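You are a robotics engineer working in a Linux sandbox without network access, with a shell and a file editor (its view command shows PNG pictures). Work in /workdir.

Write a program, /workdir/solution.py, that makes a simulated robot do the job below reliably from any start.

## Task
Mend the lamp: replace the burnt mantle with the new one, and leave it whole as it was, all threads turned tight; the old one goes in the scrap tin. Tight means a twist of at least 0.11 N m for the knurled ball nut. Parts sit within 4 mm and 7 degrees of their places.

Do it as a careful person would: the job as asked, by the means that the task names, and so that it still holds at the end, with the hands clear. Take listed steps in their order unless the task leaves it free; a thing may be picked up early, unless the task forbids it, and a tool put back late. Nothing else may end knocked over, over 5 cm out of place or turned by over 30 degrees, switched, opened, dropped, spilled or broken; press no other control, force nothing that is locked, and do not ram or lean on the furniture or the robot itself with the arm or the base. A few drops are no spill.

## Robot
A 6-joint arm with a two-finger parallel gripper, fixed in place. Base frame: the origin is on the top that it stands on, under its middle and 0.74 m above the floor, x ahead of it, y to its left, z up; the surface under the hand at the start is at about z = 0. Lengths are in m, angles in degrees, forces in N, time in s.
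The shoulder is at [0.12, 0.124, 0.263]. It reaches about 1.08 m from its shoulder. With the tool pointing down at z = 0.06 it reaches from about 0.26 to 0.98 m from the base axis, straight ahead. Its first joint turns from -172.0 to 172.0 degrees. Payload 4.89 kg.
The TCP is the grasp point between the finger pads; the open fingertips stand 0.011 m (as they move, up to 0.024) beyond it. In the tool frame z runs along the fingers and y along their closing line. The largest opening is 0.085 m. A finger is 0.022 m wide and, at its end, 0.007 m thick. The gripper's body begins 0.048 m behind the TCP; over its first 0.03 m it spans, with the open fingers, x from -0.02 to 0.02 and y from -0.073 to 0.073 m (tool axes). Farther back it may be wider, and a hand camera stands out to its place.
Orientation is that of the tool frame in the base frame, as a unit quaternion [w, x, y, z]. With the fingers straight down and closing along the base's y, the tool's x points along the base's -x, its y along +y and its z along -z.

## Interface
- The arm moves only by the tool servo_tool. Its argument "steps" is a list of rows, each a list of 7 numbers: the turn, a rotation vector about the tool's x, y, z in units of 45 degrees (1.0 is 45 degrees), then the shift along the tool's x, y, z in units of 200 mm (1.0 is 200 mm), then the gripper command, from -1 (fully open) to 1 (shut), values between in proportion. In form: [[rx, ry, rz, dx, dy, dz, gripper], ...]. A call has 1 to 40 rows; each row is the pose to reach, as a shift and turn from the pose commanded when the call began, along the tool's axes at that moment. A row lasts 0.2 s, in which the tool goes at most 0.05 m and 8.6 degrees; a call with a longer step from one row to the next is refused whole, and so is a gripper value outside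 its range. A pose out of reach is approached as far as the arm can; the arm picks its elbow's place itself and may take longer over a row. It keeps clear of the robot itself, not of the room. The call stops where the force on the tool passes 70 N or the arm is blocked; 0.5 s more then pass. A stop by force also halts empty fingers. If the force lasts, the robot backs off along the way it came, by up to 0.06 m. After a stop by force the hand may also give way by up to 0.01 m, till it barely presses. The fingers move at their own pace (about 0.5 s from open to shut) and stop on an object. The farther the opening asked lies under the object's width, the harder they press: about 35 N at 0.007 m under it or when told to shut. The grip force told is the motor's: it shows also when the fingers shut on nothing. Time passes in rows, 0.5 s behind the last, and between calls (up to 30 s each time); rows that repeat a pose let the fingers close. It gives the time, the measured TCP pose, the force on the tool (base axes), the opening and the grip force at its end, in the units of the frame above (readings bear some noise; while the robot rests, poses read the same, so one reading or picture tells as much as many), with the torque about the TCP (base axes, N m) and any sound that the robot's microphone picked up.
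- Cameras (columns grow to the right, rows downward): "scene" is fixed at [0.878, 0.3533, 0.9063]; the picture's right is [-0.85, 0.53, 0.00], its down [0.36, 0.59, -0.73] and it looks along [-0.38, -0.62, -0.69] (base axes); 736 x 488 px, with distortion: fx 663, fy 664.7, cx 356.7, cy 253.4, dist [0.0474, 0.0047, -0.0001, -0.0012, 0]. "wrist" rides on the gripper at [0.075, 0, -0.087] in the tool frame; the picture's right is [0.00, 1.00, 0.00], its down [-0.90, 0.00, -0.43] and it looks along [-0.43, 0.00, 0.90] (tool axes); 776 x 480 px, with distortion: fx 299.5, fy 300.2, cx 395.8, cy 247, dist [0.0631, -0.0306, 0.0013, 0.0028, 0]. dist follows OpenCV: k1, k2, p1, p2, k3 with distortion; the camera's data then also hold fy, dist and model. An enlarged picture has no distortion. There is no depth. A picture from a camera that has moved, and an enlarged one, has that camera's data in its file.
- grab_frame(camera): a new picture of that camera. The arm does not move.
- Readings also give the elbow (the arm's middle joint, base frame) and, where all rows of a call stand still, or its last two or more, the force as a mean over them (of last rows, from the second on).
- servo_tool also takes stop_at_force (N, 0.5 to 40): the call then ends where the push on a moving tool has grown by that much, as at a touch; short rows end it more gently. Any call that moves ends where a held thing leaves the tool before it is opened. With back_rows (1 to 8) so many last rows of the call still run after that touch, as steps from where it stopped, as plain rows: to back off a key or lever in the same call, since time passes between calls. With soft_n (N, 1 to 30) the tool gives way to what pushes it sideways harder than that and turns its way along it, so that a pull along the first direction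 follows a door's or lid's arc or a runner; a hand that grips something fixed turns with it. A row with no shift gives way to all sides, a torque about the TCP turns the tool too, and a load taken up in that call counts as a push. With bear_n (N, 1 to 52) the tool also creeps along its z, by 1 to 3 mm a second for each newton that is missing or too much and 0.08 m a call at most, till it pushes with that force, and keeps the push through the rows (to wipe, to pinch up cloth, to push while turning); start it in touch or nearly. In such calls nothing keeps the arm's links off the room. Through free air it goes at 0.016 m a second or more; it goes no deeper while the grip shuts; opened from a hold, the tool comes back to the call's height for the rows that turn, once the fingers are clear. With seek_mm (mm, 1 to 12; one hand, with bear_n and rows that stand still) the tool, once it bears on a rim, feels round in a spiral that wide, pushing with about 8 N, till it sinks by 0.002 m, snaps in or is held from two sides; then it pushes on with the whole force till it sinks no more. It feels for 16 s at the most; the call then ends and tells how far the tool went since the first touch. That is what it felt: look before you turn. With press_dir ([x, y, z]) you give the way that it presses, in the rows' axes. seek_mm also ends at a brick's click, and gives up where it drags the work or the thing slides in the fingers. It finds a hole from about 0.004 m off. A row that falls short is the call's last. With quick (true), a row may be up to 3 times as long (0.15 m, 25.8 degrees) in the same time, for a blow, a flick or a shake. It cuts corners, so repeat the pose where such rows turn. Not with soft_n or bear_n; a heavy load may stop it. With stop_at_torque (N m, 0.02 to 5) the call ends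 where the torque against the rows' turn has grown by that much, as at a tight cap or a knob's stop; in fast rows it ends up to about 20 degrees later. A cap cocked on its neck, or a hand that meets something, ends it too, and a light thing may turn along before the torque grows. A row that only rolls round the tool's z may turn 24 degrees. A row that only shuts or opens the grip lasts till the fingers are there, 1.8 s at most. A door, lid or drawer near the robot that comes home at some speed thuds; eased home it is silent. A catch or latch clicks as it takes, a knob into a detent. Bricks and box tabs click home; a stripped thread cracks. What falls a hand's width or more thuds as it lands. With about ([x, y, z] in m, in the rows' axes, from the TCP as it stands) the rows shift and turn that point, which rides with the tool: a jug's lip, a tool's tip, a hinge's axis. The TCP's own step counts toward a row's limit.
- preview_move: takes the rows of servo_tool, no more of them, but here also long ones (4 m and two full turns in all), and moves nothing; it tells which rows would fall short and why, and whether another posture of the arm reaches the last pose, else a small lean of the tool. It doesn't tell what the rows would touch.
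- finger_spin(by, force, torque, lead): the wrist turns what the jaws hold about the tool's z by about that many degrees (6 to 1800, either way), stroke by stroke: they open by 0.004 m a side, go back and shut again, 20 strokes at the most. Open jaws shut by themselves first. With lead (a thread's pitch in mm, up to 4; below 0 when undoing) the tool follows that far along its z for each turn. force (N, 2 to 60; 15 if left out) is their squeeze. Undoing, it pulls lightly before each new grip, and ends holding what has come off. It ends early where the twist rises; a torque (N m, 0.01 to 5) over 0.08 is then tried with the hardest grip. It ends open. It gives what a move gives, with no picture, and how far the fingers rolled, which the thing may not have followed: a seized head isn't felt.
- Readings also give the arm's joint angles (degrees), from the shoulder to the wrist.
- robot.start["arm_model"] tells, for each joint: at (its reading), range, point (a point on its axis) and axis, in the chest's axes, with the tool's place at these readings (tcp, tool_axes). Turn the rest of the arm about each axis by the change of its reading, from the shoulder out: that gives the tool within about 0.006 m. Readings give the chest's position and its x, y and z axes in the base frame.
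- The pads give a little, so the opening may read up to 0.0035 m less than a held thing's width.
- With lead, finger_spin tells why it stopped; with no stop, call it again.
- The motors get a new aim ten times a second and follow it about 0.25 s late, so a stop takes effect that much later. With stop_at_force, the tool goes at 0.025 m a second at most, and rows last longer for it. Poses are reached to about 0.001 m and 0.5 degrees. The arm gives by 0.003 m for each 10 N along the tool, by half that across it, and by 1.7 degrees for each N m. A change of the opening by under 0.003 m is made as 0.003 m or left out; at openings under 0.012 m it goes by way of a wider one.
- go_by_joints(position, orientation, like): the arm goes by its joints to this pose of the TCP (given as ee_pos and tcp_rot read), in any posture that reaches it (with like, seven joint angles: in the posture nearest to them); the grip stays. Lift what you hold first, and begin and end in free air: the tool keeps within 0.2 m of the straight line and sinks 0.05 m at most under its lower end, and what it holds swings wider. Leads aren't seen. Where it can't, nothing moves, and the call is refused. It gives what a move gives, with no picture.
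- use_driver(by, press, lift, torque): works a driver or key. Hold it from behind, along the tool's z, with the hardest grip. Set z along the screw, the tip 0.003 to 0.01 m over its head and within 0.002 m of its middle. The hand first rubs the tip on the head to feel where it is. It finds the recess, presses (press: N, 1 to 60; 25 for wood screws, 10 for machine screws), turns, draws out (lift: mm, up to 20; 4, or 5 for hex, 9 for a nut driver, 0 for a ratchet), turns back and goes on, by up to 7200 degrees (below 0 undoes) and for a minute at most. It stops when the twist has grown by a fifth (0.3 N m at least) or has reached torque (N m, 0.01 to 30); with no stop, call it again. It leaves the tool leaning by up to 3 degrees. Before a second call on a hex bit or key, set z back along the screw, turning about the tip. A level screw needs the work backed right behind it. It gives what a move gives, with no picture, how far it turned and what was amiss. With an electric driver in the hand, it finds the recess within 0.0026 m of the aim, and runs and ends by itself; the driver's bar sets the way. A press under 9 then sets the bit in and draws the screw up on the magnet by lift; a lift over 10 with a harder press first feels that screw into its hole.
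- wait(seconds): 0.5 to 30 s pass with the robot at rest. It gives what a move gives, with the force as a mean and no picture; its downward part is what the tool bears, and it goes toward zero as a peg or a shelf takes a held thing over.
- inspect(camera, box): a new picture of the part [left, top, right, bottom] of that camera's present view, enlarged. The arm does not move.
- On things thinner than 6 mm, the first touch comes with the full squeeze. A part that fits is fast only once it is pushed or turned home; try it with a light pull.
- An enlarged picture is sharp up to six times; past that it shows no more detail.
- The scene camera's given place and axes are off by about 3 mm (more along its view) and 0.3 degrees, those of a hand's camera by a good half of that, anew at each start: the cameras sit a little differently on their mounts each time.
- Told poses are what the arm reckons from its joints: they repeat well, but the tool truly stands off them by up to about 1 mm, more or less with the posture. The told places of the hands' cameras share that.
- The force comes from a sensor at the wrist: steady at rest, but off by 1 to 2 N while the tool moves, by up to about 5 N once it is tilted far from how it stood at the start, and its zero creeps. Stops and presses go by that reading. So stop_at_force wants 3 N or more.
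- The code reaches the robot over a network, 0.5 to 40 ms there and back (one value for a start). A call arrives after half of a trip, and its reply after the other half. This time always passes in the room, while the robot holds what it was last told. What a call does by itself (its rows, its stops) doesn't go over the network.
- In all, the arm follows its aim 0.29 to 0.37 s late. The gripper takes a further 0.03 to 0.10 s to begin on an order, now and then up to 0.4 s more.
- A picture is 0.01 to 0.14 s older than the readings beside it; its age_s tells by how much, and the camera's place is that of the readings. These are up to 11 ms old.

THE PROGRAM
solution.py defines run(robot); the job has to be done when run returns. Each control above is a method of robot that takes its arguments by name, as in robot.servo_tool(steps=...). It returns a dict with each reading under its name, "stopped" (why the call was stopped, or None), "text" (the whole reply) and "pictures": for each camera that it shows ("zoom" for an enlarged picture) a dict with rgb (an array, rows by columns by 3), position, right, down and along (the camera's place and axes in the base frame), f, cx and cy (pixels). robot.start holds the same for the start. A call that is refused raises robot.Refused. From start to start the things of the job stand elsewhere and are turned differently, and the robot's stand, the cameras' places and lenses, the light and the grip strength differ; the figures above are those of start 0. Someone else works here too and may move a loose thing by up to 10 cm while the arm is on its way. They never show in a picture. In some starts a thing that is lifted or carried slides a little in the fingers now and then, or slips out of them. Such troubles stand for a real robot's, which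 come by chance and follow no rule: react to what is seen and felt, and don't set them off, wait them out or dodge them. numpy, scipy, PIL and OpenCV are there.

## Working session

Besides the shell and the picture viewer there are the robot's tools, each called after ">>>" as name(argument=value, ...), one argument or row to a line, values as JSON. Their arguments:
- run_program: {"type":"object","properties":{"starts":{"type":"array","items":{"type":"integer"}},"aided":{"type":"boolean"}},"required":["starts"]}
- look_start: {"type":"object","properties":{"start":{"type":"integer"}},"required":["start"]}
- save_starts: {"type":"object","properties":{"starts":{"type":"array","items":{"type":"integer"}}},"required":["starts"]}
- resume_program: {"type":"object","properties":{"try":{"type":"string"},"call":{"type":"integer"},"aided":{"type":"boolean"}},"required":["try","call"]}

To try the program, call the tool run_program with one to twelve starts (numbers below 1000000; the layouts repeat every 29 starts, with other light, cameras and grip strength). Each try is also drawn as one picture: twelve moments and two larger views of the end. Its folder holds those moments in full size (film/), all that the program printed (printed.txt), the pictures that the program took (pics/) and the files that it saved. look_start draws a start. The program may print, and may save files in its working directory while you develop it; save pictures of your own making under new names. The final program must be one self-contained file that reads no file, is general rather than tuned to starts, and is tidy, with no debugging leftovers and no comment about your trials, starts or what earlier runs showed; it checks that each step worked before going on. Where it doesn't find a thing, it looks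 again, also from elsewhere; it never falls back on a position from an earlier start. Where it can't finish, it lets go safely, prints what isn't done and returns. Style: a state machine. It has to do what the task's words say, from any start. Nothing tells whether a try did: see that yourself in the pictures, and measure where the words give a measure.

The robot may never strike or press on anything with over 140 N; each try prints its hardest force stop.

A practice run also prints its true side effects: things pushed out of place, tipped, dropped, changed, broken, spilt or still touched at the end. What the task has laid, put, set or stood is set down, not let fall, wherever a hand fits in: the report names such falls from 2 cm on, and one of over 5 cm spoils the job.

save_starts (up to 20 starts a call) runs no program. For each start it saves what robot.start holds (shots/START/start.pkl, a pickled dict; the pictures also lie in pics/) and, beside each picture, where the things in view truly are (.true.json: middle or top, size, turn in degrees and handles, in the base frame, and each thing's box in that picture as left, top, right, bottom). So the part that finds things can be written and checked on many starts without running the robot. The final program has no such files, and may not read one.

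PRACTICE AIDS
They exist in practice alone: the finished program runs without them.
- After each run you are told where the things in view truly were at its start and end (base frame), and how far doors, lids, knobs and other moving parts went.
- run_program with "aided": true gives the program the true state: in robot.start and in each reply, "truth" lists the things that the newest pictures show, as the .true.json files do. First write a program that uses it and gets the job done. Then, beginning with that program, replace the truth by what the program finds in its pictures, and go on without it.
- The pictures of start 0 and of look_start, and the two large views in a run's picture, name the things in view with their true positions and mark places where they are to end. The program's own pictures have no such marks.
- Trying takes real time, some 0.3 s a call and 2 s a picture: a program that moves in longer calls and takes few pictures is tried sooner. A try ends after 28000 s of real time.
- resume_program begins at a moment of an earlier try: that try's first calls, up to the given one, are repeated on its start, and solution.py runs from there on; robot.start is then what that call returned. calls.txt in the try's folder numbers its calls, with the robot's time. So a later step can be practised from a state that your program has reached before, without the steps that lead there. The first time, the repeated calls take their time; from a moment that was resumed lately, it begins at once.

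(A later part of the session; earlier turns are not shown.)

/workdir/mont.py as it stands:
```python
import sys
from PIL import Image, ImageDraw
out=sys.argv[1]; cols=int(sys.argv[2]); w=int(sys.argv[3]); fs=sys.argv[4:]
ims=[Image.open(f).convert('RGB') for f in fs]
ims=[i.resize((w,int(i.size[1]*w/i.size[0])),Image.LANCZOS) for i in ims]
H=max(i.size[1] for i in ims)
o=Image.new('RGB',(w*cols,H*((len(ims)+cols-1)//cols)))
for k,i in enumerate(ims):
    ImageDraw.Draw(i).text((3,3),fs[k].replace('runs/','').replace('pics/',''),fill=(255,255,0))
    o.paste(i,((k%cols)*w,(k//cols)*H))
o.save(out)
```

```bash
cd /workdir; head -c 5000 runs/010_start0/log.txt; echo; echo -----; head -c 2500 runs/010_start5/log.txt
```

```text
== find_lamp ball nut call 0 t 0.0 wall 0
== survey ball nut call 0 t 0.0 wall 1
   #1 t 3.4 n 9  [570.4, -299.5, 459.8] j6 -105.9 F [-0.5, 0.3, 0.0] Tz 0.01 w 0.0851 0.1
   #2 t 4.4 n 2  [571.0, -298.5, 459.7] j6 -105.7 F [-0.3, 0.2, 0.2] Tz 0.01 w 0.0851 0.0
  #3 grab_frame {'camera': 'wrist'} wall 16
  match lamp [(1.0, 1.0), (1.0, 1.0), (1.0, 1.0), (1.0, 1.0)]
   #4 t 6.3 n 5  [585.1, -269.8, 309.8] j6 -102.6 F [-0.2, -0.5, 0.3] Tz 0.02 w 0.0851 0.1
   #5 t 7.4 n 2  [585.6, -271.3, 309.9] j6 -102.5 F [-0.2, -0.1, 0.2] Tz 0.01 w 0.0851 0.0
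  #6 inspect {'camera': 'wrist', 'box': [185, 19, 607, 280]} wall 36
  match lamp [(0.44, 1.0), (0.32, 0.88), (0.31, 1.0), (0.3, 1.0)]
!!  Setback('the lamp is not where it seemed to be')
== recover ball nut call 6 t 7.4 wall 36
== find_lamp ball nut call 6 t 7.4 wall 36
   #7 t 11.4 n 16  [400.7, -477.3, 459.7] j6 -17.7 F [-0.2, 0.3, -0.6] Tz 0.01 w 0.0851 0.0
   #8 t 12.5 n 2  [401.1, -478.3, 460.6] j6 -17.7 F [0.1, 0.3, -0.4] Tz 0.0 w 0.0851 0.1
  #9 grab_frame {'camera': 'wrist'} wall 55
== survey ball nut call 9 t 12.5 wall 56
   #10 t 16.6 n 10  [569.8, -300.5, 460.3] j6 74.3 F [-0.4, -0.7, -0.3] Tz 0.01 w 0.0851 0.1
   #11 t 17.7 n 2  [569.1, -301.4, 460.3] j6 74.1 F [-0.2, -0.6, -0.3] Tz 0.01 w 0.0851 0.1
  #12 grab_frame {'camera': 'wrist'} wall 75
  match lamp [(1.0, 1.0), (1.0, 1.0), (1.0, 1.0), (1.0, 1.0)]
   #13 t 19.5 n 5  [550.3, -331.9, 309.4] j6 70.1 F [0.0, 0.2, 0.0] Tz 0.02 w 0.0851 0.0
   #14 t 20.6 n 2  [551.1, -332.3, 310.3] j6 70.7 F [-0.3, 0.1, -0.2] Tz 0.0 w 0.0851 0.0
  #15 inspect {'camera': 'wrist', 'box': [182, 14, 608, 278]} wall 89
  match lamp [(0.42, 1.0), (0.36, 1.0), (0.27, 1.0), (0.28, 1.0)]
!!  Setback('the lamp is not where it seemed to be')
== recover ball nut call 15 t 20.6 wall 89
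== find_lamp ball nut call 15 t 20.6 wall 89
   #16 t 24.6 n 16  [625.0, -0.1, 459.6] j6 -13.6 F [-0.5, -0.5, -0.6] Tz 0.0 w 0.0851 0.2
   #17 t 25.7 n 2  [624.1, 0.3, 459.7] j6 -13.5 F [-0.4, -0.4, -0.6] Tz -0.01 w 0.0851 0.1
  #18 grab_frame {'camera': 'wrist'} wall 109
== survey ball nut call 18 t 25.7 wall 111
   #19 t 30.0 n 9  [571.8, -299.2, 458.8] j6 -106.0 F [0.0, 0.1, -0.5] Tz 0.01 w 0.0851 0.0
   #20 t 31.1 n 2  [570.9, -298.7, 459.6] j6 -105.7 F [-0.1, -0.2, -0.4] Tz 0.0 w 0.0851 0.2
  #21 grab_frame {'camera': 'wrist'} wall 128
  match lamp [(1.0, 1.0), (1.0, 1.0), (1.0, 1.0), (1.0, 1.0)]
   #22 t 33.0 n 5  [585.9, -269.9, 310.6] j6 -102.7 F [-0.6, -0.1, 0.1] Tz 0.01 w 0.0851 0.0
   #23 t 34.0 n 2  [585.2, -271.0, 310.3] j6 -102.4 F [-0.4, 0.0, 0.2] Tz 0.0 w 0.0851 0.0
  #24 inspect {'camera': 'wrist', 'box': [182, 15, 608, 278]} wall 136
  match lamp [(0.38, 0.88), (0.33, 1.0), (0.33, 0.88), (0.29, 0.88)]
!!  Setback('the lamp is not where it seemed to be')
== recover ball nut call 24 t 34.0 wall 137
== find_lamp ball nut call 24 t 34.0 wall 137
   #25 t 39.1 n 21  [398.8, 478.5, 459.1] j6 -8.8 F [-0.3, -0.5, -0.4] Tz 0.0 w 0.0851 0.0
   #26 t 40.2 n 2  [401.5, 476.4, 459.9] j6 -9.1 F [-0.4, -0.4, -0.3] Tz -0.01 w 0.0851 0.1
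  #27 grab_frame {'camera': 'wrist'} wall 151
== survey ball nut call 27 t 40.2 wall 152
   #28 t 46.8 n 21  [565.9, -299.1, 461.0] j6 -105.7 F [-0.7, 0.4, -0.2] Tz 0.01 w 0.0851 0.1
   #29 t 47.9 n 2  [571.0, -298.2, 460.1] j6 -105.7 F [-0.9, -0.2, -0.2] Tz 0.01 w 0.0851 0.1
  #30 grab_frame {'camera': 'wrist'} wall 171
  match lamp [(1.0, 1.0), (1.0, 1.0), (1.0, 1.0), (0.23, 1.0)]
   #31 t 49.7 n 5  [585.3, -270.9, 309.5] j6 -102.3 F [-0.2, -0.2, 0.3] Tz 0.02 w 0.0851 0.0
   #32 t 50.8 n 2  [586.0, -270.3, 310.3] j6 -102.7 F [-0.3, -0.1, -0.2] Tz 0.0 w 0.0851 0.1
  #33 inspect {'camera': 'wrist', 'box': [184, 15, 609, 278]} wall 183
  match lamp [(0.42, 1.0), (0.23, 0.88), (0.32, 1.0), (0.28, 0.88)]
!!  Setback('the lamp is not where it seemed to be')
== recover ball nut call 33 t 50.8 wall 183
== find_lamp ball nut call 33 t 50.8 wall 183
   #34 t 55.1 n 30  [198.2, 221.4, 394.4] j6 -56.4 F [0.2, -0.8, -0.6] Tz 0.0 w 0.0851 0.1 out of reach, approached as far as the arm can: row 17 (row 17: the arm would meet the robot's body; short by 0.033 m and 1.0 degrees)
!!  Setback('the arm fell short of its aim')
== recover ball nut call 34 t 55.1 wall 188
== find_lamp ball nut call 34 t 55.1 wall 188
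   #35 t 56.0 n 14  [198.6, 221.5, 394.4] j6 -56.5 F [0.0, -0.9, -0.5] Tz 0.01 w 0.0851 0.1 out of reach, approached as far as the arm can: row 1 (row 1: the arm would meet the robot's body; short by 0.039 m and 1.0 degrees)
!!  Setback('the arm fell short of its aim')
== recover ball nut call 35 t 56.0 wall 193
== find_lamp ball nut call 35 t 56.0 wall 193
   #36 t 56.8 n 14  [198.6, 221.5, 394.4] j6 -56.5 F [0.2, -0.6, -0.5] Tz 0.0 w 0.0851 0.1 out of reach, approached as far as the arm can: row 1 (row 1: the arm would meet the robot's body; short by 0.039 m and 1.0 degrees)
!!  Setback('the arm fell short of its aim')
== recover ball nut call 36 t 56.8 wall 195
== find_lamp ball nut call 36 t 56.8 wall 195
   #37 t 57.7 n 1
-----
== find_lamp ball nut call 0 t 0.0 wall 0
== survey ball nut call 0 t 0.0 wall 1
   #1 t 3.9 n 12  [581.0, -388.8, 459.6] j6 -105.0 F [-0.8, 0.0, -0.2] Tz 0.01 w 0.0851 0.0
   #2 t 5.0 n 2  [580.7, -388.7, 460.5] j6 -104.5 F [-0.3, -0.2, 0.4] Tz 0.01 w 0.0851 0.1
  #3 grab_frame {'camera': 'wrist'} wall 15
  match lamp [(1.0, 1.0), (1.0, 1.0), (1.0, 1.0), (1.0, 1.0)]
   #4 t 6.8 n 5  [601.9, -359.3, 309.8] j6 -101.3 F [-0.8, -0.3, 0.5] Tz 0.02 w 0.0851 0.1
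   #5 t 7.9 n 2  [602.1, -358.4, 310.2] j6 -101.2 F [-0.7, -0.1, 0.7] Tz 0.03 w 0.0851 0.1
  #6 inspect {'camera': 'wrist', 'box': [181, 16, 606, 279]} wall 34
  match lamp [(0.41, 0.88), (0.13, 0.88), (0.12, 1.0), (0.12, 0.88)]
!!  Setback('the lamp is not where it seemed to be')
== recover ball nut call 6 t 7.9 wall 34
== find_lamp ball nut call 6 t 7.9 wall 34
   #7 t 11.7 n 15  [400.8, -479.3, 458.4] j6 -18.1 F [-1.1, 0.7, 0.5] Tz 0.0 w 0.0851 0.0
   #8 t 12.8 n 2  [401.0, -478.4, 460.6] j6 -17.5 F [-0.6, 0.5, 0.2] Tz -0.01 w 0.0851 0.1
  #9 grab_frame {'camera': 'wrist'} wall 50
== survey ball nut call 9 t 12.8 wall 51
   #10 t 16.9 n 11  [579.1, -390.0, 459.0] j6 75.2 F [-0.8, -0.7, 0.6] Tz 0.0 w 0.0851 0.0
   #11 t 18.0 n 2  [579.1, -391.3, 460.2] j6 75.0 F [-0.5, 0.0, 0.0] Tz -0.01 w 0.0851 0.0
  #12 grab_frame {'camera': 'wrist'} wall 71
  match lamp [(1.0, 1.0), (1.0, 1.0), (1.0, 1.0), (1.0, 1.0)]
   #13 t 19.8 n 5  [565.7, -417.0, 310.0] j6 72.5 F [-0.4, 0.4, 0.7] Tz 0.01 w 0.0851 0.0
   #14 t 20.9 n 2  [565.8, -416.9, 309.9] j6 72.6 F [-0.3, 0.6, 0.2] Tz 0.01 w 0.0851 0.1
  #15 inspect {'camera': 'wrist', 'box': [183, 15, 609, 278]} wall 85
  match lamp [(0.47, 1.0), (0.14, 1.0), (0.46, 1.0), (0.12, 1.0)]
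!!  Setback('the lamp is not where it seemed to be')
== recover ball nut call 15 t 20.9 wall 85
== find_lamp ball nut call 15 t 20.9 wall 85
   #16 t 25.1 n 17  [623.0, 0.5, 460.3] j6 -13.5 F [-0.8, 0.2, 0.7] Tz -0.04 w 0.0851 0.1
   #17 t 26.1 n 2  [623.3, 0.3, 459.4] j6 -14.1 F [-1.0, 0.1, 0.6] Tz -0.03 w 0.0851 0.1
  #18 grab_frame {'camera': 'wrist'} wall 102
== survey ball nut call 18 t 26.1 wall 104
   #19 t 30.7 n 11  [580.6, -389.3, 461.1] j6 -104.3 F [-0.4, 0.7, 1.3] Tz 0.0 w 0.0851 0.1
   #20 t 31.8 n 2  [580.8, -388.2, 460.2] j6 -105.0 F [-0.5, 0.3, 1.1] Tz 0.01 w 0.0851 0.1
  #21 grab_frame {'camera': 'wrist'} wall 124
  match lamp [(1.0, 1.0), (1.0, 1.0), (1.0, 1.0), (1.0, 1.0)]
   #22 t 33.6 n 5  [602.7, -359.2, 309.7] j6 -101.6 F [-0.4, 0.3, 1.2] Tz 0.01 w 0.0851 0.0
   #23 t 
```

View /workdir/runs/010_start12/film.png

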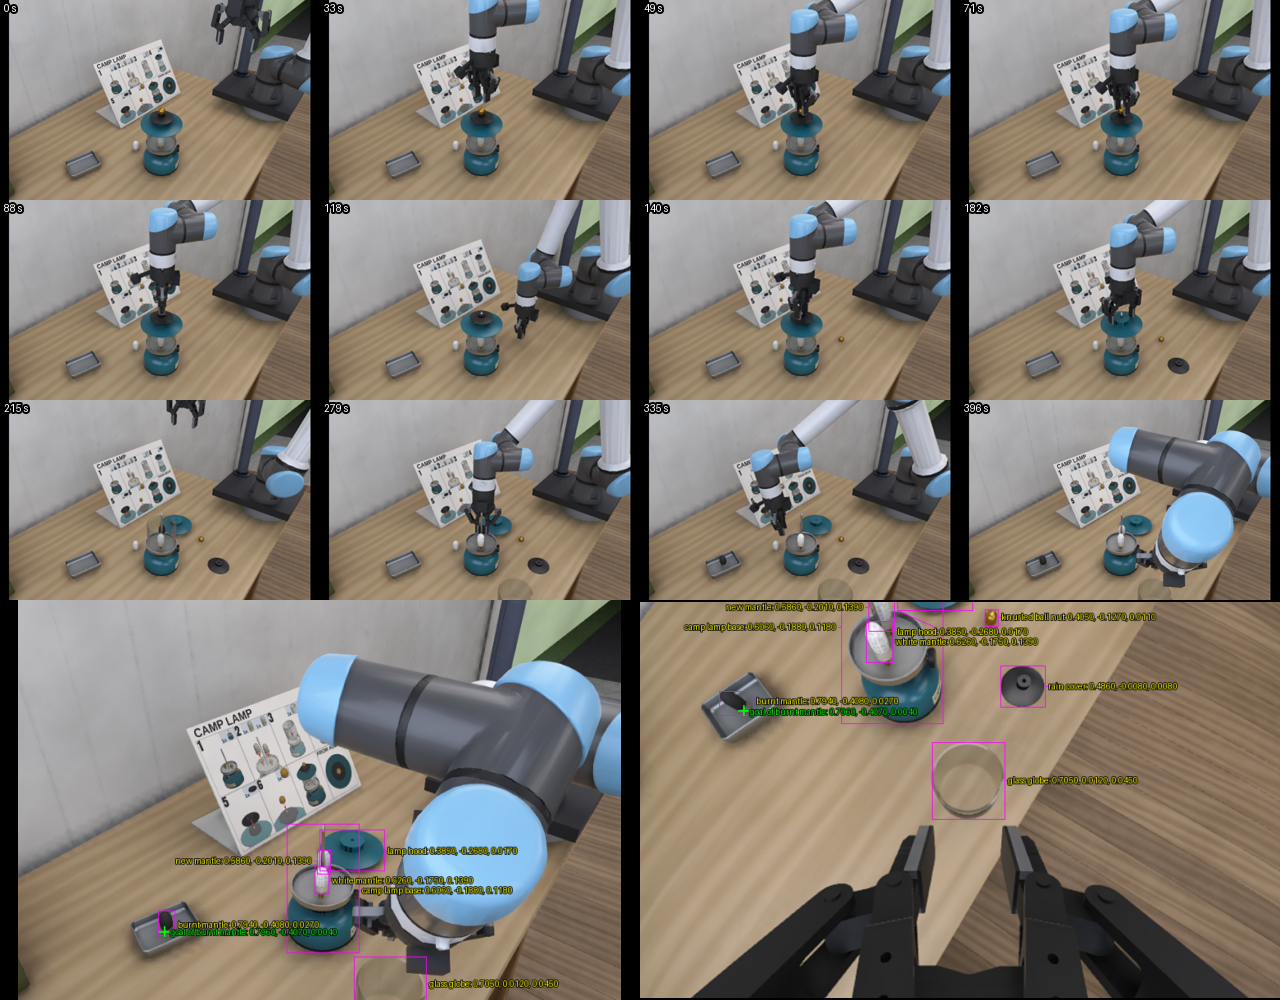

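```bash
cd /workdir && cut -c1-260 runs/010_start12/log.txt | head -150
```

```text
== find_lamp ball nut call 0 t 0.0 wall 0
== survey ball nut call 0 t 0.0 wall 1
   #1 t 3.7 n 11  [600.8, -188.5, 460.4] j6 -105.4 F [0.2, 0.4, 0.2] Tz 0.01 w 0.0853 0.0
   #2 t 4.8 n 2  [599.8, -189.0, 460.3] j6 -104.7 F [-0.1, 0.3, -0.2] Tz 0.01 w 0.0853 0.0
  #3 grab_frame {'camera': 'wrist'} wall 18
  match lamp [(1.0, 1.0), (1.0, 1.0), (1.0, 1.0), (1.0, 1.0)]
   #4 t 6.7 n 5  [615.1, -152.2, 309.6] j6 -101.4 F [-0.1, 0.0, 0.5] Tz 0.01 w 0.0853 0.0
   #5 t 7.8 n 2  [614.2, -153.0, 309.3] j6 -101.5 F [0.4, 0.0, 0.3] Tz 0.01 w 0.0853 0.0
  #6 inspect {'camera': 'wrist', 'box': [182, 15, 609, 279]} wall 34
  match lamp [(0.69, 1.0), (0.14, 1.0), (0.68, 1.0), (0.12, 1.0)]
   #7 t 11.4 n 13  [603.0, -189.8, 309.7] j6 -11.4 F [0.2, 0.5, 0.2] Tz 0.01 w 0.0853 0.1
   #8 t 14.5 n 12  [592.8, -222.5, 310.6] j6 71.7 F [0.3, -0.2, -0.2] Tz 0.01 w 0.0853 0.0
   #9 t 15.6 n 2  [592.8, -222.6, 310.5] j6 71.4 F [0.4, 0.2, -0.3] Tz 0.01 w 0.0853 0.0
  #10 inspect {'camera': 'wrist', 'box': [183, 16, 607, 278]} wall 54
  match lamp [(1.0, 1.0), (1.0, 1.0), (0.1, 1.0), (0.11, 1.0)]
   #11 t 17.5 n 5  [606.8, -187.3, 459.6] j6 75.2 F [0.3, -0.2, -0.6] Tz -0.01 w 0.0853 0.1
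   #12 t 18.6 n 2  [606.8, -187.3, 459.5] j6 75.4 F [0.1, -0.3, -0.5] Tz 0.0 w 0.0853 0.1
  #13 grab_frame {'camera': 'wrist'} wall 69
  match lamp [(1.0, 1.0), (1.0, 1.0), (1.0, 1.0), (1.0, 1.0)]
  match lamp [(1.0, 1.0), (1.0, 1.0), (0.12, 1.0), (0.1, 1.0)]
  match lamp [(1.0, 1.0), (1.0, 1.0), (1.0, 1.0), (0.14, 1.0)]
 mount [-1.8, -1.0, -0.7] [0.14, -0.0, -0.64] lamp [605.4, -186.7, 0.0] ('T', [0.606, -0.188, 0.118], -149.0, 0, [0.0, 0.236]) {'new mantle': [610.0, -305.8, 0.0], 'scrap tin': [797.9, -406.7, 0.0]}
== locate ball nut call 13 t 18.6 wall 76
   #14 t 26.6 n 5  [593.8, -220.4, 310.4] j6 71.7 F [0.3, 0.3, 0.2] Tz 0.02 w 0.0853 0.1
   #15 t 27.7 n 2  [594.9, -221.5, 309.7] j6 71.8 F [0.3, 0.3, 0.3] Tz 0.0 w 0.0853 0.0
  #16 inspect {'camera': 'wrist', 'box': [181, 14, 608, 278]} wall 93
  match lamp [(1.0, 1.0), (0.08, 1.0), (0.14, 1.0), (1.0, 1.0)]
 lamp True [605.4, -186.7, 0.0] ('T', [0.606, -0.188, 0.118], -149.0, 0, [0.0, 0.236])
  match ball nut [(0.99, 1.0), (0.99, 1.0), (0.99, 1.0), (0.99, 1.0)]
 on lamp ball nut [605.5, -186.5, 231.4] ('T', [0.606, -0.188, 0.242], -149.0, 0, [0.231, 0.252])
== unscrew ball nut call 16 t 27.7 wall 93
   #17 t 29.4 n 2  [594.8, -221.5, 309.7] j6 71.8 F [0.0, 0.2, 0.1] Tz 0.0 w 0.0364 0.1
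   #18 t 32.5 n 12  [605.3, -186.8, 309.9] j6 160.1 F [0.0, -0.3, 0.0] Tz 0.01 w 0.0364 0.2
   #19 t 35.5 n 5 {'stop_at_force': 6} [605.1, -186.8, 257.8] j6 160.1 F [0.1, 0.0, 0.5] Tz 0.0 w 0.0364 0.0
   #20 t 36.7 n 2  [606.3, -186.6, 257.9] j6 160.1 F [0.0, -0.1, 0.3] Tz 0.01 w 0.0364 0.1
   #21 t 38.0 n 2  [606.2, -187.0, 258.0] j6 160.1 F [-0.8, -2.4, 0.5] Tz 0.01 w 0.0228 42.9
   #22 t 41.7 n 14  [606.1, -187.0, 259.0] j6 -160.2 F [1.8, -2.8, -0.3] Tz -0.01 w 0.0224 42.6
   #23 t 43.0 n 2  [606.3, -185.8, 259.0] j6 -159.7 F [0.5, 0.1, -0.2] Tz 0.0 w 0.0364 0.0
   #24 t 46.5 n 14  [606.0, -186.3, 258.8] j6 159.9 F [0.1, 0.2, 0.2] Tz 0.01 w 0.0364 0.1
   #25 t 47.6 n 2  [604.7, -186.8, 258.6] j6 159.9 F [0.1, 0.2, 0.1] Tz 0.01 w 0.0364 0.1
   #26 t 49.0 n 2  [604.8, -186.7, 258.8] j6 159.9 F [0.7, 0.8, 0.8] Tz -0.02 w 0.0228 41.6
   #27 t 52.6 n 14  [605.1, -186.2, 259.7] j6 -160.3 F [0.0, -0.3, -0.1] Tz -0.02 w 0.0228 42.5
   #28 t 54.1 n 2  [605.2, -186.2, 259.7] j6 -160.3 F [0.3, -0.1, 0.1] Tz 0.0 w 0.0364 0.0
   #29 t 57.6 n 14  [605.1, -186.2, 259.3] j6 160.4 F [0.3, 0.1, 0.5] Tz 0.01 w 0.0364 0.1
   #30 t 58.8 n 2  [605.9, -186.6, 260.2] j6 159.8 F [0.2, 0.1, -0.1] Tz 0.0 w 0.0364 0.0
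   #31 t 60.1 n 2  [605.9, -186.6, 260.3] j6 159.8 F [0.2, 0.0, 0.3] Tz 0.0 w 0.0228 42.7
   #32 t 63.6 n 14  [605.8, -186.8, 261.1] j6 -160.0 F [0.1, 0.0, 0.7] Tz -0.01 w 0.0228 43.1
   #33 t 65.1 n 10 {'stop_at_force': 3} [605.8, -186.8, 261.1] j6 -160.0 F [-0.2, 0.3, -0.5] Tz 0.0 w 0.0228 42.5 stopped in row 5: the force on the tool changed by as much as was asked; the commanded pose now lies on the row's line, as far along as the tool g
   #34 t 66.4 n 2  [605.8, -186.8, 261.1] j6 -160.0 F [0.1, 0.1, -0.1] Tz 0.01 w 0.0364 0.1
   #35 t 69.9 n 14  [605.9, -186.9, 260.8] j6 159.6 F [0.3, 0.1, 0.0] Tz 0.0 w 0.0364 0.1
   #36 t 71.0 n 2  [605.4, -186.0, 261.0] j6 160.3 F [0.4, 0.1, 0.0] Tz 0.01 w 0.0364 0.0
   #37 t 72.4 n 2  [605.1, -186.5, 261.2] j6 160.3 F [0.2, -0.3, 0.0] Tz -0.01 w 0.0228 43.3
   #38 t 75.9 n 14  [605.5, -186.3, 261.9] j6 -159.6 F [-1.0, -0.6, 0.1] Tz -0.02 w 0.0228 42.6
   #39 t 77.3 n 10 {'stop_at_force': 3} [605.5, -186.3, 261.9] j6 -159.6 F [-0.4, -0.4, 0.1] Tz -0.02 w 0.0228 43.2 stopped in row 4: the force on the tool changed by as much as was asked; the commanded pose now lies on the row's line, as far along as the tool
   #40 t 78.6 n 2  [605.4, -186.3, 261.9] j6 -159.8 F [0.0, -0.2, -0.1] Tz 0.01 w 0.0364 0.1
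   #41 t 82.1 n 14  [605.5, -186.4, 261.6] j6 159.7 F [0.3, -0.1, 0.3] Tz 0.01 w 0.0364 0.0
   #42 t 83.2 n 2  [605.5, -186.3, 261.5] j6 160.2 F [0.0, -0.1, 0.2] Tz 0.01 w 0.0364 0.0
   #43 t 84.6 n 2  [605.5, -186.6, 261.7] j6 160.2 F [0.0, -1.6, 0.2] Tz 0.02 w 0.0228 42.9
   #44 t 88.3 n 14  [605.5, -186.6, 262.5] j6 -159.7 F [-0.1, -0.3, 0.0] Tz -0.03 w 0.0228 42.8
   #45 t 89.8 n 10 {'stop_at_force': 3} [605.5, -186.6, 262.5] j6 -159.8 F [0.0, 0.1, -0.2] Tz -0.02 w 0.0228 42.8 stopped in row 5: the force on the tool changed by as much as was asked; the commanded pose now lies on the row's line, as far along as the tool 
   #46 t 91.1 n 2  [605.5, -186.6, 262.5] j6 -159.8 F [-0.1, 0.0, -0.1] Tz -0.01 w 0.0356 0.0
   #47 t 94.6 n 14  [605.6, -186.5, 262.2] j6 160.1 F [0.1, -0.2, 0.2] Tz 0.0 w 0.0356 0.0
   #48 t 95.7 n 2  [605.5, -186.5, 262.2] j6 159.9 F [0.3, -0.4, 0.0] Tz 0.0 w 0.0356 0.0
   #49 t 97.1 n 2  [605.5, -186.7, 262.8] j6 159.9 F [0.6, -0.3, -0.1] Tz 0.01 w 0.0228 43.4
   #50 t 100.6 n 14  [605.5, -186.7, 263.2] j6 -159.8 F [0.0, 0.1, 0.2] Tz 0.0 w 0.0228 42.7
   #51 t 103.3 n 10 {'stop_at_force': 3} [605.6, -186.5, 268.4] j6 -159.8 F [-0.1, 0.0, -0.7] Tz 0.0 w 0.0228 43.1
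== park ball nut call 51 t 103.3 wall 272
 parking ball nut [405.4, -126.7, 0.0] 98 room 0.070
   #52 t 104.8 n 3  [605.3, -186.3, 311.8] j6 -159.8 F [0.2, 0.4, -0.8] Tz -0.01 w 0.0228 42.8
   #53 t 106.9 n 7  [404.8, -127.9, 310.6] j6 -139.5 F [0.4, 0.1, -0.2] Tz 0.02 w 0.0228 43.3
   #54 t 118.4 n 19 {'stop_at_force': 6} [405.9, -127.5, 47.2] j6 -139.4 F [-0.2, -0.1, -0.3] Tz 0.01 w 0.0228 43.0
   #55 t 119.6 n 2  [405.5, -127.0, 46.1] j6 -139.1 F [0.5, -0.3, -0.2] Tz 0.01 w 0.0228 42.9
   #56 t 122.6 n 15 {'stop_at_force': 3} [405.2, -126.6, 27.4] j6 -139.1 F [0.1, -0.2, -0.4] Tz 0.01 w 0.0228 42.7 stopped in row 12: the force on the tool changed by as much as was asked; the commanded pose now lies on the row's line, as far along as the tool
   #57 t 123.9 n 2  [405.2, -126.6, 27.3] j6 -139.1 F [0.2, -0.1, 0.0] Tz 0.01 w 0.0356 0.1
   #58 t 125.4 n 4  [405.0, -126.5, 97.3] j6 -139.1 F [0.3, -0.3, -0.7] Tz -0.01 w 0.0356 0.0
   #59 t 128.3 n 11  [409.3, -153.0, 459.9] j6 -141.8 F [0.3, 0.0, -0.4] Tz -0.01 w 0.0356 0.1
   #60 t 129.4 n 2  [409.4, -153.1, 459.8] j6 -141.8 F [0.6, 0.1, -0.4] Tz -0.01 w 0.0356 0.0
  #61 grab_frame {'camera': 'wrist'} wall 325
  match ball nut [(1.0, 1.0)]
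== next_order ball nut call 61 t 129.4 wall 325
== locate rain cover call 61 t 129.4 wall 325
   #62 t 131.9 n 8  [600.7, -149.0, 309.8] j6 -127.0 F [0.2, -0.3, 0.0] Tz 0.01 w 0.0356 0.1
   #63 t 133.1 n 2  [600.6, -150.0, 310.1] j6 -127.0 F [0.0, 0.0, -0.1] Tz 0.01 w 0.0356 0.1
  #64 inspect {'camera': 'wrist', 'box': [182, 14, 609, 278]} wall 343
  match lamp [(1.0, 1.0), (1.0, 1.0), (0.15, 1.0), (0.14, 1.0)]
 lamp True [605.8, -186.4, 0.0] ('T', [0.606, -0.188, 0.118], -149.0, 0, [0.0, 0.236])
  match rain cover [(0.93, 1.0), (0.93, 1.0), (0.27, 1.0), (0.28, 0.62)]
 on lamp rain cover [605.8, -186.4, 214.1] ('T', [0.606, -0.188, 0.222], -149.0, 0, [0.214, 0.231])
== pick rain cover call 64 t 133.1 wall 343
 stance rain cover 98 wanted 98 room 0.070
   #65 t 134.6 n 2  [600.6, -150.0, 310.1] j6 -127.0 F [0.0, 0.2, 0.0] Tz 0.01 w 0.0396 0.1
   #66 t 135.7 n 2  [605.4, -186.4, 310.0] j6 -130.0 F [0.2, 0.2, -0.2] Tz 0.01 w 0.0396 0.0
   #67 t 139.2 n 6 {'stop_at_force': 6} [606.1, -186.6, 246.9] j6 -130.0 F [0.2, 0.1, 0.3] Tz 0.02 w 0.0396 0.0
   #68 t 140.3 n 2  [606.1, -186.5, 246.9] j6 -129.8 F [0.2, -0.1, 0.4] Tz 0.02 w 0.0396 0.0
   #69 t 141.7 n 2  [606.2, -186.5, 247.0] j6 -129.8 F [0.4, -0.2, 0.5] Tz 0.02 w 0.0232 43.0
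   #70 t 144.8 n 12 {'stop_at_force': 8} [605.9, -186.5, 278.7] j6 -129.8 F [0.2, 0.0, -0.7] Tz 0.0 w 0.0232 43.2
   #71 t 146.1 n 3  [605.5, -185.8, 318.0] j6 -129.9 F [0.3, -0.1, -0.9] Tz 0.0 w 0.0232 42.5
== park rain cover call 71 t 146.1 wall 364
 parking rain cover [485.4, -6.7, 0.0] 68 room 0.070
   #72 t 148.3 n 7  [485.4, -7.0, 317.6] j6 -86.5 F [0.3, -0.5, -0.5] Tz 0.01 w 0.0232 42.5
   #73 t 159.8 n 19 {'stop_at_force': 6} [486.8, -7.0, 53.0] j6 -86.6 F [0.4, 0.0, 0.0] Tz 0.02 w 0.0232 42.7
   #74 t 161.0 n 2  [485.8, -6.9, 52.9] j6 -87.4 F [0.3, 0.0, -0.1] Tz 0.01 w 0.0232 42.5
   #75 t 164.2 n 15 {'stop_at_force': 3} [485.8, -6.8, 32.8] j6 -87.3 F [0.7, -0.3, 0.9] Tz 0.02 w 0.0232 42.9 stopped in row 13: the force on the tool changed by as much as was asked; the commanded pose now lies on the row's line, as far along as the tool got
   #76 t 165.5 n 2  [485.8, -6.8, 32.7] j6 -87.3 F [0.5, 0.0, 0.5] Tz 0.01 w 0.04 0.1
   #77 t 167.0 n 4  [485.1, -6.0, 103.0] j6 -87.3 F [0.2, 0.0, -0.3] Tz 0.0 w 0.04 0.1
   #78 t 169.7 n 10  [474.6, -29.6, 459.8] j6 -90.3 F [0.1, -0.1, -0.3] Tz 0.01 w 0.04 0.1
   #79 t 170.8 n 2  [475.7, -31.2, 459.8] j6 -90.4 F [0.0, 0.0, -0.2] Tz 0.01 w 0.04 0.0
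  #80 grab_frame {'camera': 'wrist'} wall 421
  match rain cover [(0.95, 1.0), (0.95, 1.0), (0.95, 1.0), (0.95, 1.0)]
== next_order rain cover call 80 t 170.8 wall 421
== locate hood call 80 t 170.8 wall 421
   #81 t 173.3 n 8  [619.5, -151.8, 309.6] j6 -96.2 F [0.2, 0.3, 0.2] Tz 0.01 w 0.04 0.1
   #82 t 174.5 n 2  [620.2, -152.4, 309.6] j6 -96.2 F [0.2, 0.0, 0.2] Tz 0.0 w 0.04 0.0
  #83 inspect {'camera': 'wrist', 'box': [182, 13, 610, 277]} wall 442
  match lamp [(1.0, 1.0), (0.11, 1.0), (0.08, 1.0), (0.1, 1.0)]
 lamp True [605.8, -186.4, 0.0] ('T', [0.606, -0.188, 0.118], -149.0, 0, [0.0, 0.236])
  match hood [(1.0, 1.0), (0.23, 1.0), (0.2, 1.0), (0.23, 1.0)]
 on lamp hood [606.1, -186.1, 180.8] ('T', [0.606, -0.188, 0.198], -149.0, 0, [0.181, 0.214])
== pick hood call 83 t 174.5 wall 442
 stance hood 68 wanted 68 room 0.070
   #84 t 176.0 n 2  [620.2, -152.3, 310.1] j6 -96.2 F [-0.1, 0.0, 0.0] Tz 0.01 w 0.07 0.1
   #85 t 177.1 n 2  [605.6, -186.3, 309.7] j6 -99.7 F [0.6, 0.3, 0.1] Tz 0.01 w 0.07 0.0
   #86 t 181.6 n 7 {'stop_at_force': 6} [606.6, -185.9, 221.4] j6 -99.8 F [0.2, -0.3, 0.4] Tz 0.02 w 0.07 0.1
   #87 t 182.7 n 2  [605.8, -186.7, 221.4] j6 -99.9 F [0.3, 0.1, 0.2] Tz 0.01 w 0.07 0.0
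   #88 t 184.7 n 2  [606.0, -186.7, 221.8] j6 -99.8 F [-0.2, -0.3, 0.2] Tz 0.01 w 0.0512 42.5
   #89 t 188.2 n 14 {'stop_at_force': 8} [606.3, -187.1, 258.5] j6 -99.8 F [0.4, 0.0, -1.1] Tz 0.0 w 0.0512 42.5
   #90 t 189.7 n 4  [606.1, -186.8, 326.0] j6 -99.8 F [0.7, 0.0, -1.3] Tz -0.01 w 0.0512 42.3
== park hood call 90 t 189.7 wall 466
 parking hood [385.4, -266.7, 0.0] 8 room 0.070
   #91 t 192.4 n 9  [384.9, -266.1, 325.9] j6 -65.6 F [0.5, 0.3, -1.0] Tz 0.01 w 0.0512 42.4
   #92 t 203.9 n 19 {'stop_at_force': 6} [385.5, -266.0, 60.8] j6 -65.1 F [0.3, -0.2, -0.7] Tz 0.02 w 0.0512 42.3
   #93 t 205.0 n 2  [384.5, -266.5, 61.7] j6 -65.6 F [0.5, 0.0, -0.8] Tz 0.02 w 0.0512 42.0
   #94 t 208.1 n 15 {'stop_at_force': 3} [384.8, -266.8, 40.8] j6 -65.5 F [0.2, 0.0, 0.5] Tz 0.02 w 0.0512 42.1 stopped in row 13: the force on the tool changed by as much as was asked; the commanded pose now lies on the row's line, as far along as the tool go
   #95 t 209.4 n 2  [384.8, -266.9, 40.8] j6 -65.5 F [0.5, 0.1, 0.5] Tz 0.03 w 0.0708 0.1
   #96 t 210.9 n 4  [384.6, -266.9, 111.2] j6 -65.5 F [0.2, 0.1, -0.3] Tz 0.0 w 0.0708 0.1
   #97 t 213.7 n 10  [360.4, -269.0, 459.8] j6 -69.0 F [0.4, 0.1, -0.3] Tz 0.01 w 0.0708 0.1
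   #98 t 214.8 n 2  [359.5, -270.7, 459.9] j6 -69.2 F [0.3, 0.0, 0.0] Tz 0.01 w 0.0708 0.1
  #99 grab_frame {'camera': 'wrist'} wall 533
  match hood [(1.0, 1.0), (1.0, 1.0), (1.0, 1.0), (1.0, 1.0)]
== next_order hood call 99 t 214.8 wall 533
== locate globe call 99 t 214.8 wall 533
   #100 t 217.7 n 10  [633.5, -184.0, 310.5] j6 -38.3 F [-0.2, -0.1, 0.2] Tz 0.01 w 0.0708 0.0
   #101 t 218.8 n 2  [632.8, -182.8, 310.5] j6 -38.3 F [-0.2, -0.1, 0.4] Tz 0.01 w 0.0708 0.1
  #102 inspect {'camera': 'wrist', 'box': [222, 46, 569, 261]} wall 552
  match lamp [(0.1, 0.0), (0.15, 0.12), (0.15, 0.12), (0.11, 0.0)]
  match lamp [(0.96, 1.0), (0.35, 1.0), (0.39, 1.0), (0.4, 1.0)]
 lamp True [605.8, -186.4, 0.0] ('T', [0.606, -0.188, 0.118], -149.0, 0, [0.0, 0.236])
  match globe [(0.95, 1.0), (0.94, 1.0), (0.94, 1.0), (0.41, 1.0)]
 on lamp globe [605.7, -186.2, 98.3] ('T', [0.606, -0.188, 0.143], -149.0, 0, [0.098, 0.188])
== pick globe call 102 t 218.8 wall 553
```

```bash
cd /workdir && ls runs/010_start0/pics | head -20; python mont.py /tmp/m.png 2 640 runs/010_start0/pics/*zoom.png
```

```text
000_scene.json
000_scene.png
000_wrist.json
000_wrist.png
003_wrist.json
003_wrist.png
007_zoom.json
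007_zoom.png
011_wrist.json
011_wrist.png
015_wrist.json
015_wrist.png
018_zoom.json
018_zoom.png
022_wrist.json
022_wrist.png
026_wrist.json
026_wrist.png
029_zoom.json
029_zoom.png
```

```bash
cd /workdir && cut -c1-230 runs/010_start12/log.txt | sed -n 151,260p; grep -n "short" runs/010_start1/log.txt | head -3 | cut -c1-330
```

```text
 stance globe 8 wanted 8 room 0.070
   #103 t 220.5 n 2  [632.9, -182.8, 310.1] j6 -38.4 F [0.0, 0.1, 0.3] Tz 0.01 w 0.0204 0.0
   #104 t 222.4 n 6  [604.3, -137.2, 310.1] j6 -24.2 F [-0.6, 0.0, 0.9] Tz 0.0 w 0.0204 0.1
   #105 t 228.2 n 9 {'stop_at_force': 6} [603.7, -135.7, 190.3] j6 -24.1 F [-0.3, 0.1, 1.2] Tz 0.04 w 0.0204 0.1
   #106 t 229.3 n 2  [604.3, -138.3, 190.4] j6 -24.1 F [-0.4, 0.3, 1.4] Tz 0.05 w 0.0204 0.0
   #107 t 230.6 n 2  [604.3, -138.2, 190.4] j6 -24.3 F [-0.5, 0.6, 1.7] Tz 0.04 w 0.006 41.1
   #108 t 232.7 n 7 {'stop_at_force': 8} [603.8, -137.7, 207.9] j6 -24.3 F [-0.4, 0.3, -1.1] Tz 0.03 w 0.0056 41.0
   #109 t 234.8 n 7  [604.8, -136.9, 377.0] j6 -24.0 F [-0.6, 0.3, -0.8] Tz 0.03 w 0.006 41.7
== park globe call 109 t 234.8 wall 575
 parking globe [705.4, 13.3, 0.0] 8 room 0.069
   #110 t 238.0 n 7  [704.1, 61.7, 377.0] j6 -9.5 F [-0.7, -0.1, -0.5] Tz 0.01 w 0.006 41.7
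   #111 t 249.5 n 19 {'stop_at_force': 6} [703.3, 62.3, 111.7] j6 -9.6 F [-0.4, 0.2, -0.3] Tz 0.05 w 0.006 41.2
   #112 t 250.7 n 2  [703.4, 62.4, 111.8] j6 -9.6 F [-0.6, 0.1, -0.1] Tz 0.04 w 0.006 41.8
   #113 t 253.7 n 15 {'stop_at_force': 3} [703.5, 63.0, 92.2] j6 -9.5 F [-0.5, -0.1, 1.6] Tz 0.03 w 0.006 41.5 stopped in row 13: the force on the tool changed by as much as was asked; the commanded pose now lies on the row's line
   #114 t 256.0 n 2  [702.7, 64.0, 92.2] j6 -9.5 F [-0.5, -0.2, 0.8] Tz 0.01 w 0.02 0.1
   #115 t 257.5 n 4  [703.1, 63.5, 162.1] j6 -9.5 F [-0.5, 0.4, 0.5] Tz 0.05 w 0.02 0.1
   #116 t 259.4 n 6  [703.6, 63.6, 309.8] j6 -9.5 F [-0.5, 0.4, 0.3] Tz 0.06 w 0.02 0.0
   #117 t 261.3 n 6  [680.1, 9.1, 460.2] j6 -19.8 F [0.2, 0.0, -0.1] Tz 0.0 w 0.02 0.2
   #118 t 262.4 n 2  [679.7, 10.1, 460.2] j6 -19.8 F [0.3, 0.2, -0.3] Tz 0.0 w 0.02 0.2
  #119 grab_frame {'camera': 'wrist'} wall 633
  match globe [(0.6, 1.0), (0.63, 1.0), (0.64, 1.0), (0.54, 1.0)]
== next_order globe call 119 t 262.4 wall 633
== locate burnt mantle call 119 t 262.4 wall 633
   #120 t 265.0 n 8  [633.3, -182.7, 309.8] j6 -38.7 F [0.4, 0.0, 0.0] Tz 0.02 w 0.02 0.0
   #121 t 266.1 n 2  [633.4, -182.6, 309.7] j6 -38.5 F [0.5, 0.3, 0.4] Tz 0.02 w 0.02 0.1
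  #122 inspect {'camera': 'wrist', 'box': [220, 44, 570, 260]} wall 658
  match lamp [(0.18, 0.0), (0.12, 0.0), (0.22, 0.0), (0.22, 0.0)]
  match lamp [(1.0, 1.0), (0.42, 1.0), (0.44, 1.0), (0.41, 1.0)]
 lamp True [605.8, -186.4, 0.0] ('T', [0.606, -0.188, 0.118], -149.0, 0, [0.0, 0.236])
  match burnt mantle [(0.89, 1.0)]
 peg True [-20.4, -12.3, 0.0] -148.8 deg
 on lamp burnt mantle [585.4, -198.8, 116.0] ('T', [0.585, -0.2, 0.139], -149.0, 0, [0.116, 0.161])
== pick burnt mantle call 122 t 266.1 wall 658
 stance burnt mantle 31 wanted 8 room 0.070
   #123 t 267.7 n 2  [633.4, -182.5, 309.6] j6 -38.5 F [0.3, 0.1, 0.3] Tz 0.01 w 0.036 0.0
   #124 t 269.4 n 5  [585.0, -199.2, 309.9] j6 -70.4 F [1.0, -0.4, -0.3] Tz 0.03 w 0.036 0.0
   #125 t 276.7 n 12 {'stop_at_force': 6} [584.9, -198.7, 149.7] j6 -70.6 F [0.2, 0.0, -0.2] Tz 0.02 w 0.036 0.1
   #126 t 277.8 n 2  [584.9, -198.7, 149.8] j6 -70.6 F [0.3, -0.1, -0.2] Tz 0.03 w 0.036 0.0
   #127 t 279.4 n 2  [584.9, -198.6, 149.7] j6 -70.1 F [0.6, -0.3, 0.1] Tz 0.04 w 0.0224 16.4
   #128 t 281.9 n 9 {'stop_at_force': 8} [584.8, -198.9, 172.1] j6 -70.1 F [0.4, 0.0, -0.8] Tz 0.0 w 0.0224 16.4
   #129 t 283.8 n 6  [584.8, -199.4, 318.6] j6 -70.2 F [0.8, -0.3, -0.6] Tz 0.02 w 0.0224 16.7
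== discard burnt mantle call 129 t 283.8 wall 699
 stance burnt mantle -134 wanted 31 room 0.055
   #130 t 287.0 n 12  [687.7, -316.7, 318.6] j6 18.4 F [-0.3, 0.5, -0.3] Tz 0.01 w 0.0224 16.6
   #131 t 290.0 n 11  [781.0, -424.4, 318.6] j6 98.1 F [0.0, 0.7, 0.4] Tz 0.03 w 0.0224 16.5
   #132 t 298.4 n 14 {'stop_at_force': 6} [780.8, -424.0, 132.2] j6 97.9 F [0.1, 0.6, 0.6] Tz 0.04 w 0.0224 16.9
   #133 t 299.5 n 2  [781.1, -423.7, 132.3] j6 98.1 F [0.0, 0.5, 0.6] Tz 0.04 w 0.0224 16.3
  #134 inspect {'camera': 'wrist', 'box': [45, 0, 744, 432]} wall 749
  match burnt mantle [(0.96, 1.0), (0.51, 1.0)]
 hold burnt mantle True off nominal [0.7, 0.3, -0.3] lean [-2.0, -0.3] centre [781.2, -423.8, 120.5] ('T', [0.781, -0.425, 0.121], 46.0, 1, [0.099, 0.144])
 on table scrap tin [793.4, -406.7, 0.0] ('T', [0.796, -0.407, 0.011], 161.0, 0, [0.0, 0.022])
   #135 t 300.8 n 2  [793.6, -407.0, 132.2] j6 98.9 F [-0.1, 0.0, 0.5] Tz 0.02 w 0.0224 15.9
   #136 t 304.7 n 6 {'stop_at_force': 6} [792.6, -406.3, 58.0] j6 98.9 F [-0.3, 0.4, 0.6] Tz 0.04 w 0.0224 16.7
   #137 t 305.8 n 2  [793.2, -407.1, 58.1] j6 98.9 F [0.1, 0.2, 0.8] Tz 0.03 w 0.0224 16.7
   #138 t 309.0 n 15 {'stop_at_force': 3} [793.2, -407.4, 37.7] j6 98.9 F [0.1, 0.1, 1.2] Tz 0.03 w 0.0224 16.7 stopped in row 13: the force on the tool changed by as much as was asked; the commanded pose now lies on the row's lin
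   #139 t 310.4 n 2  [793.2, -407.4, 37.7] j6 98.9 F [0.1, 0.1, 0.6] Tz 0.02 w 0.0364 0.1
   #140 t 311.9 n 4  [793.0, -407.2, 107.9] j6 98.9 F [0.1, 0.3, -0.1] Tz 0.01 w 0.0364 0.0
 stance burnt mantle -134 wanted -134 room 0.052
   #141 t 313.0 n 2  [773.3, -427.0, 107.7] j6 97.6 F [0.3, 0.6, 0.2] Tz 0.02 w 0.0364 0.2
   #142 t 314.4 n 2 {'stop_at_force': 6} [773.6, -426.8, 97.1] j6 97.6 F [-0.1, 0.4, 0.7] Tz 0.04 w 0.0364 0.1
   #143 t 315.5 n 2  [773.2, -428.5, 97.3] j6 97.4 F [-0.2, 0.5, 0.5] Tz 0.03 w 0.0364 0.0
  #144 inspect {'camera': 'wrist', 'box': [43, 0, 741, 432]} wall 808
== next_order burnt mantle call 144 t 315.5 wall 808
== locate new mantle call 144 t 315.5 wall 808
 stance new mantle -239 wanted -134 room 0.003
   #145 t 318.2 n 9  [773.8, -428.7, 310.1] j6 97.3 F [0.0, 0.3, 0.1] Tz 0.01 w 0.0364 0.1
   #146 t 322.3 n 17  [684.9, -355.8, 309.9] j6 -35.4 F [0.4, -0.3, -0.2] Tz 0.02 w 0.0364 0.2
   #147 t 326.4 n 17  [597.0, -283.9, 309.9] j6 -163.6 F [1.0, -0.5, 0.1] Tz 0.03 w 0.0364 0.1
   #148 t 334.9 n 14 {'stop_at_force': 6} [596.6, -283.4, 120.1] j6 -163.1 F [0.3, -0.3, 0.2] Tz 0.02 w 0.0364 0.0
   #149 t 336.0 n 2  [596.6, -283.3, 120.0] j6 -163.2 F [0.7, -0.3, 0.2] Tz 0.03 w 0.0364 0.1
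  #150 inspect {'camera': 'wrist', 'box': [241, 57, 547, 247]} wall 844
  match new mantle [(0.92, 1.0)]
 on table new mantle [611.3, -307.6, 0.0] ('T', [0.611, -0.309, 0.023], 7.0, 0, [0.0, 0.045])
== pick new mantle call 150 t 336.0 wall 844
 stance new mantle 121 wanted 121 room 0.003
   #151 t 337.3 n 2  [611.4, -307.5, 120.1] j6 -164.2 F [0.4, -0.1, 0.3] Tz 0.01 w 0.0364 0.1
   #152 t 341.6 n 7 {'stop_at_force': 6} [610.7, -308.1, 34.2] j6 -164.3 F [0.4, -0.5, 0.4] Tz 0.03 w 0.0364 0.0
   #153 t 342.8 n 2  [611.8, -307.6, 34.1] j6 -164.2 F [0.7, -0.4, 0.4] Tz 0.03 w 0.0364 0.2
   #154 t 344.3 n 2  [611.7, -307.6, 33.9] j6 -164.1 F [0.5, -0.4, 0.2] Tz 0.02 w 0.0224 16.8
   #155 t 346.0 n 5 {'stop_at_force': 8} [611.6, -307.4, 43.7] j6 -164.1 F [0.5, -0.5, -0.1] Tz 0.0 w 0.0224 17.2
   #156 t 348.9 n 11  [612.6, -307.0, 319.2] j6 -163.8 F [0.4, -0.8, -0.2] Tz 0.0 w 0.0224 16.9
== seat new mantle call 156 t 348.9 wall 871
 stance new mantle 31 wanted 0 room 0.070
   #157 t 352.3 n 13  [607.5, -185.3, 319.2] j6 -67.9 F [0.7, -0.8, -0.3] Tz 0.04 w 0.0224 16.8
   #158 t 353.4 n 2  [607.5, -185.4, 319.2] j6 -68.0 F [0.5, -0.7, -0.5] Tz 0.04 w 0.0224 16.6
  #159 inspect {'camera': 'wrist', 'box': [110, 22, 681, 375]} wall 909
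  match new mantle [(0.98, 0.97), (0.64, 0.84)]
 hold new mantle True off nominal [0.3, 0.1, -0.2] lean [-2.0, 0.3] centre [607.0, -185.5, 307.5] ('T', [0.607, -0.187, 0.308], -82.0, 1, [0.285, 0.331])
  match lamp [(0.18, 0.0), (0.2, 0.12), (0.22, 0.12), (0.13, 0.0)]
  match lamp [(0.97, 1.0), (0.57, 1.0), (0.54, 1.0), (0.5, 0.75)]
 lamp True [605.9, -186.2, 0.0] ('T', [0.606, -0.188, 0.118], -149.0, 0, [0.0, 0.236])
  match peg [(0.88, 1.0)]
 peg True [-20.4, -12.8, 0.0] -148.0 deg
 stance new mantle 32 wanted 0 room 0.070
   #160 t 354.8 n 2  [586.0, -199.0, 318.9] j6 -70.3 F [1.1, -0.1, -0.6] Tz 0.02 w 0.0224 17.0
   #161 t 361.6 n 11 {'stop_at_force': 6} [586.1, -198.5, 172.0] j6 -70.2 F [0.6, -0.3, 0.0] Tz 0.03 w 0.0224 16.6
   #162 t 362.7 n 2  [586.0, -198.5, 172.1] j6 -70.9 F [0.8, -0.2, -0.2] Tz 0.03 w 0.0224 17.2
   #163 t 363.9 n 2  [586.0, -198.7, 167.9] j6 -70.4 F [0.8, -0.2, 0.2] Tz 0.02 w 0.0224 16.4
   #164 t 364.8 n 1  [586.0, -198.6, 167.9] j6 -70.4 F [0.7, -0.2, 0.1] Tz 0.02 w 0.0224 16.8
   #165 t 365.7 n 1  [586.0, -198.6, 167.9] j6 -70.4 F [0.5, -0.2, 0.1] Tz 0.02 w 0.0224 17.3
   #166 t 369.2 n 16 {'stop_at_force': 4} [586.5, -198.9, 149.9] j6 -70.3 F [0.3, 0.0, 0.2] Tz 0.02 w 0.0224 17.0 stopped in row 15: the force on the tool changed by as much as was asked; the commanded pose now lies on the row's l
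   #167 t 370.5 n 2  [586.5, -198.9, 149.8] j6 -70.3 F [0.4, -0.3, -0.1] Tz 0.03 w 0.0356 0.2
   #168 t 372.6 n 7  [586.9, -199.0, 309.8] j6 -70.2 F [0.5, -0.3, -0.8] Tz 0.01 w 0.0356 0.1
== locate new mantle call 168 t 372.6 wall 940
   #169 t 373.9 n 3  [629.0, -171.6, 310.0] j6 -61.6 F [0.1, -0.3, 0.0] Tz 0.02 w 0.0356 0.1
   #170 t 375.0 n 2  [629.5, -172.1, 310.0] j6 -61.7 F [0.1, 0.1, 0.2] Tz 0.01 w 0.0356 0.0
  #171 inspect {'camera': 'wrist', 'box': [222, 44, 571, 260]} wall 981
  match lamp [(0.15, 0.0), (0.13, 0.0), (0.13, 0.0), (0.14, 0.0)]
  match lamp [(1.0, 1.0), (0.35, 1.0), (0.39, 1.0), (0.43, 1.0)]
 lamp True [605.9, -186.2, 0.0] ('T', [0.606, -0.188, 0.118], -149.0, 0, [0.0, 0.236])
226:   #151 t 333.4 n 7 {'stop_at_force': 6} [200.1, -253.8, 61.3] j6 56.4 F [-0.1, 0.6, 0.4] Tz 0.01 w 0.0364 0.1 out of reach, approached as far as the arm can: row 5 (row 5: the arm would meet the robot's body; short by 0.013 m and 0.0 degrees)
227:!!  Setback('the arm fell short of its aim')
241:   #158 t 351.5 n 7 {'stop_at_force': 6} [200.4, -253.5, 60.5] j6 57.1 F [-0.7, 0.6, 0.0] Tz 0.03 w 0.0364 0.1 out of reach, approached as far as the arm can: row 5 (row 5: the arm would meet the robot's body; short by 0.012 m and 0.0 degrees)
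```

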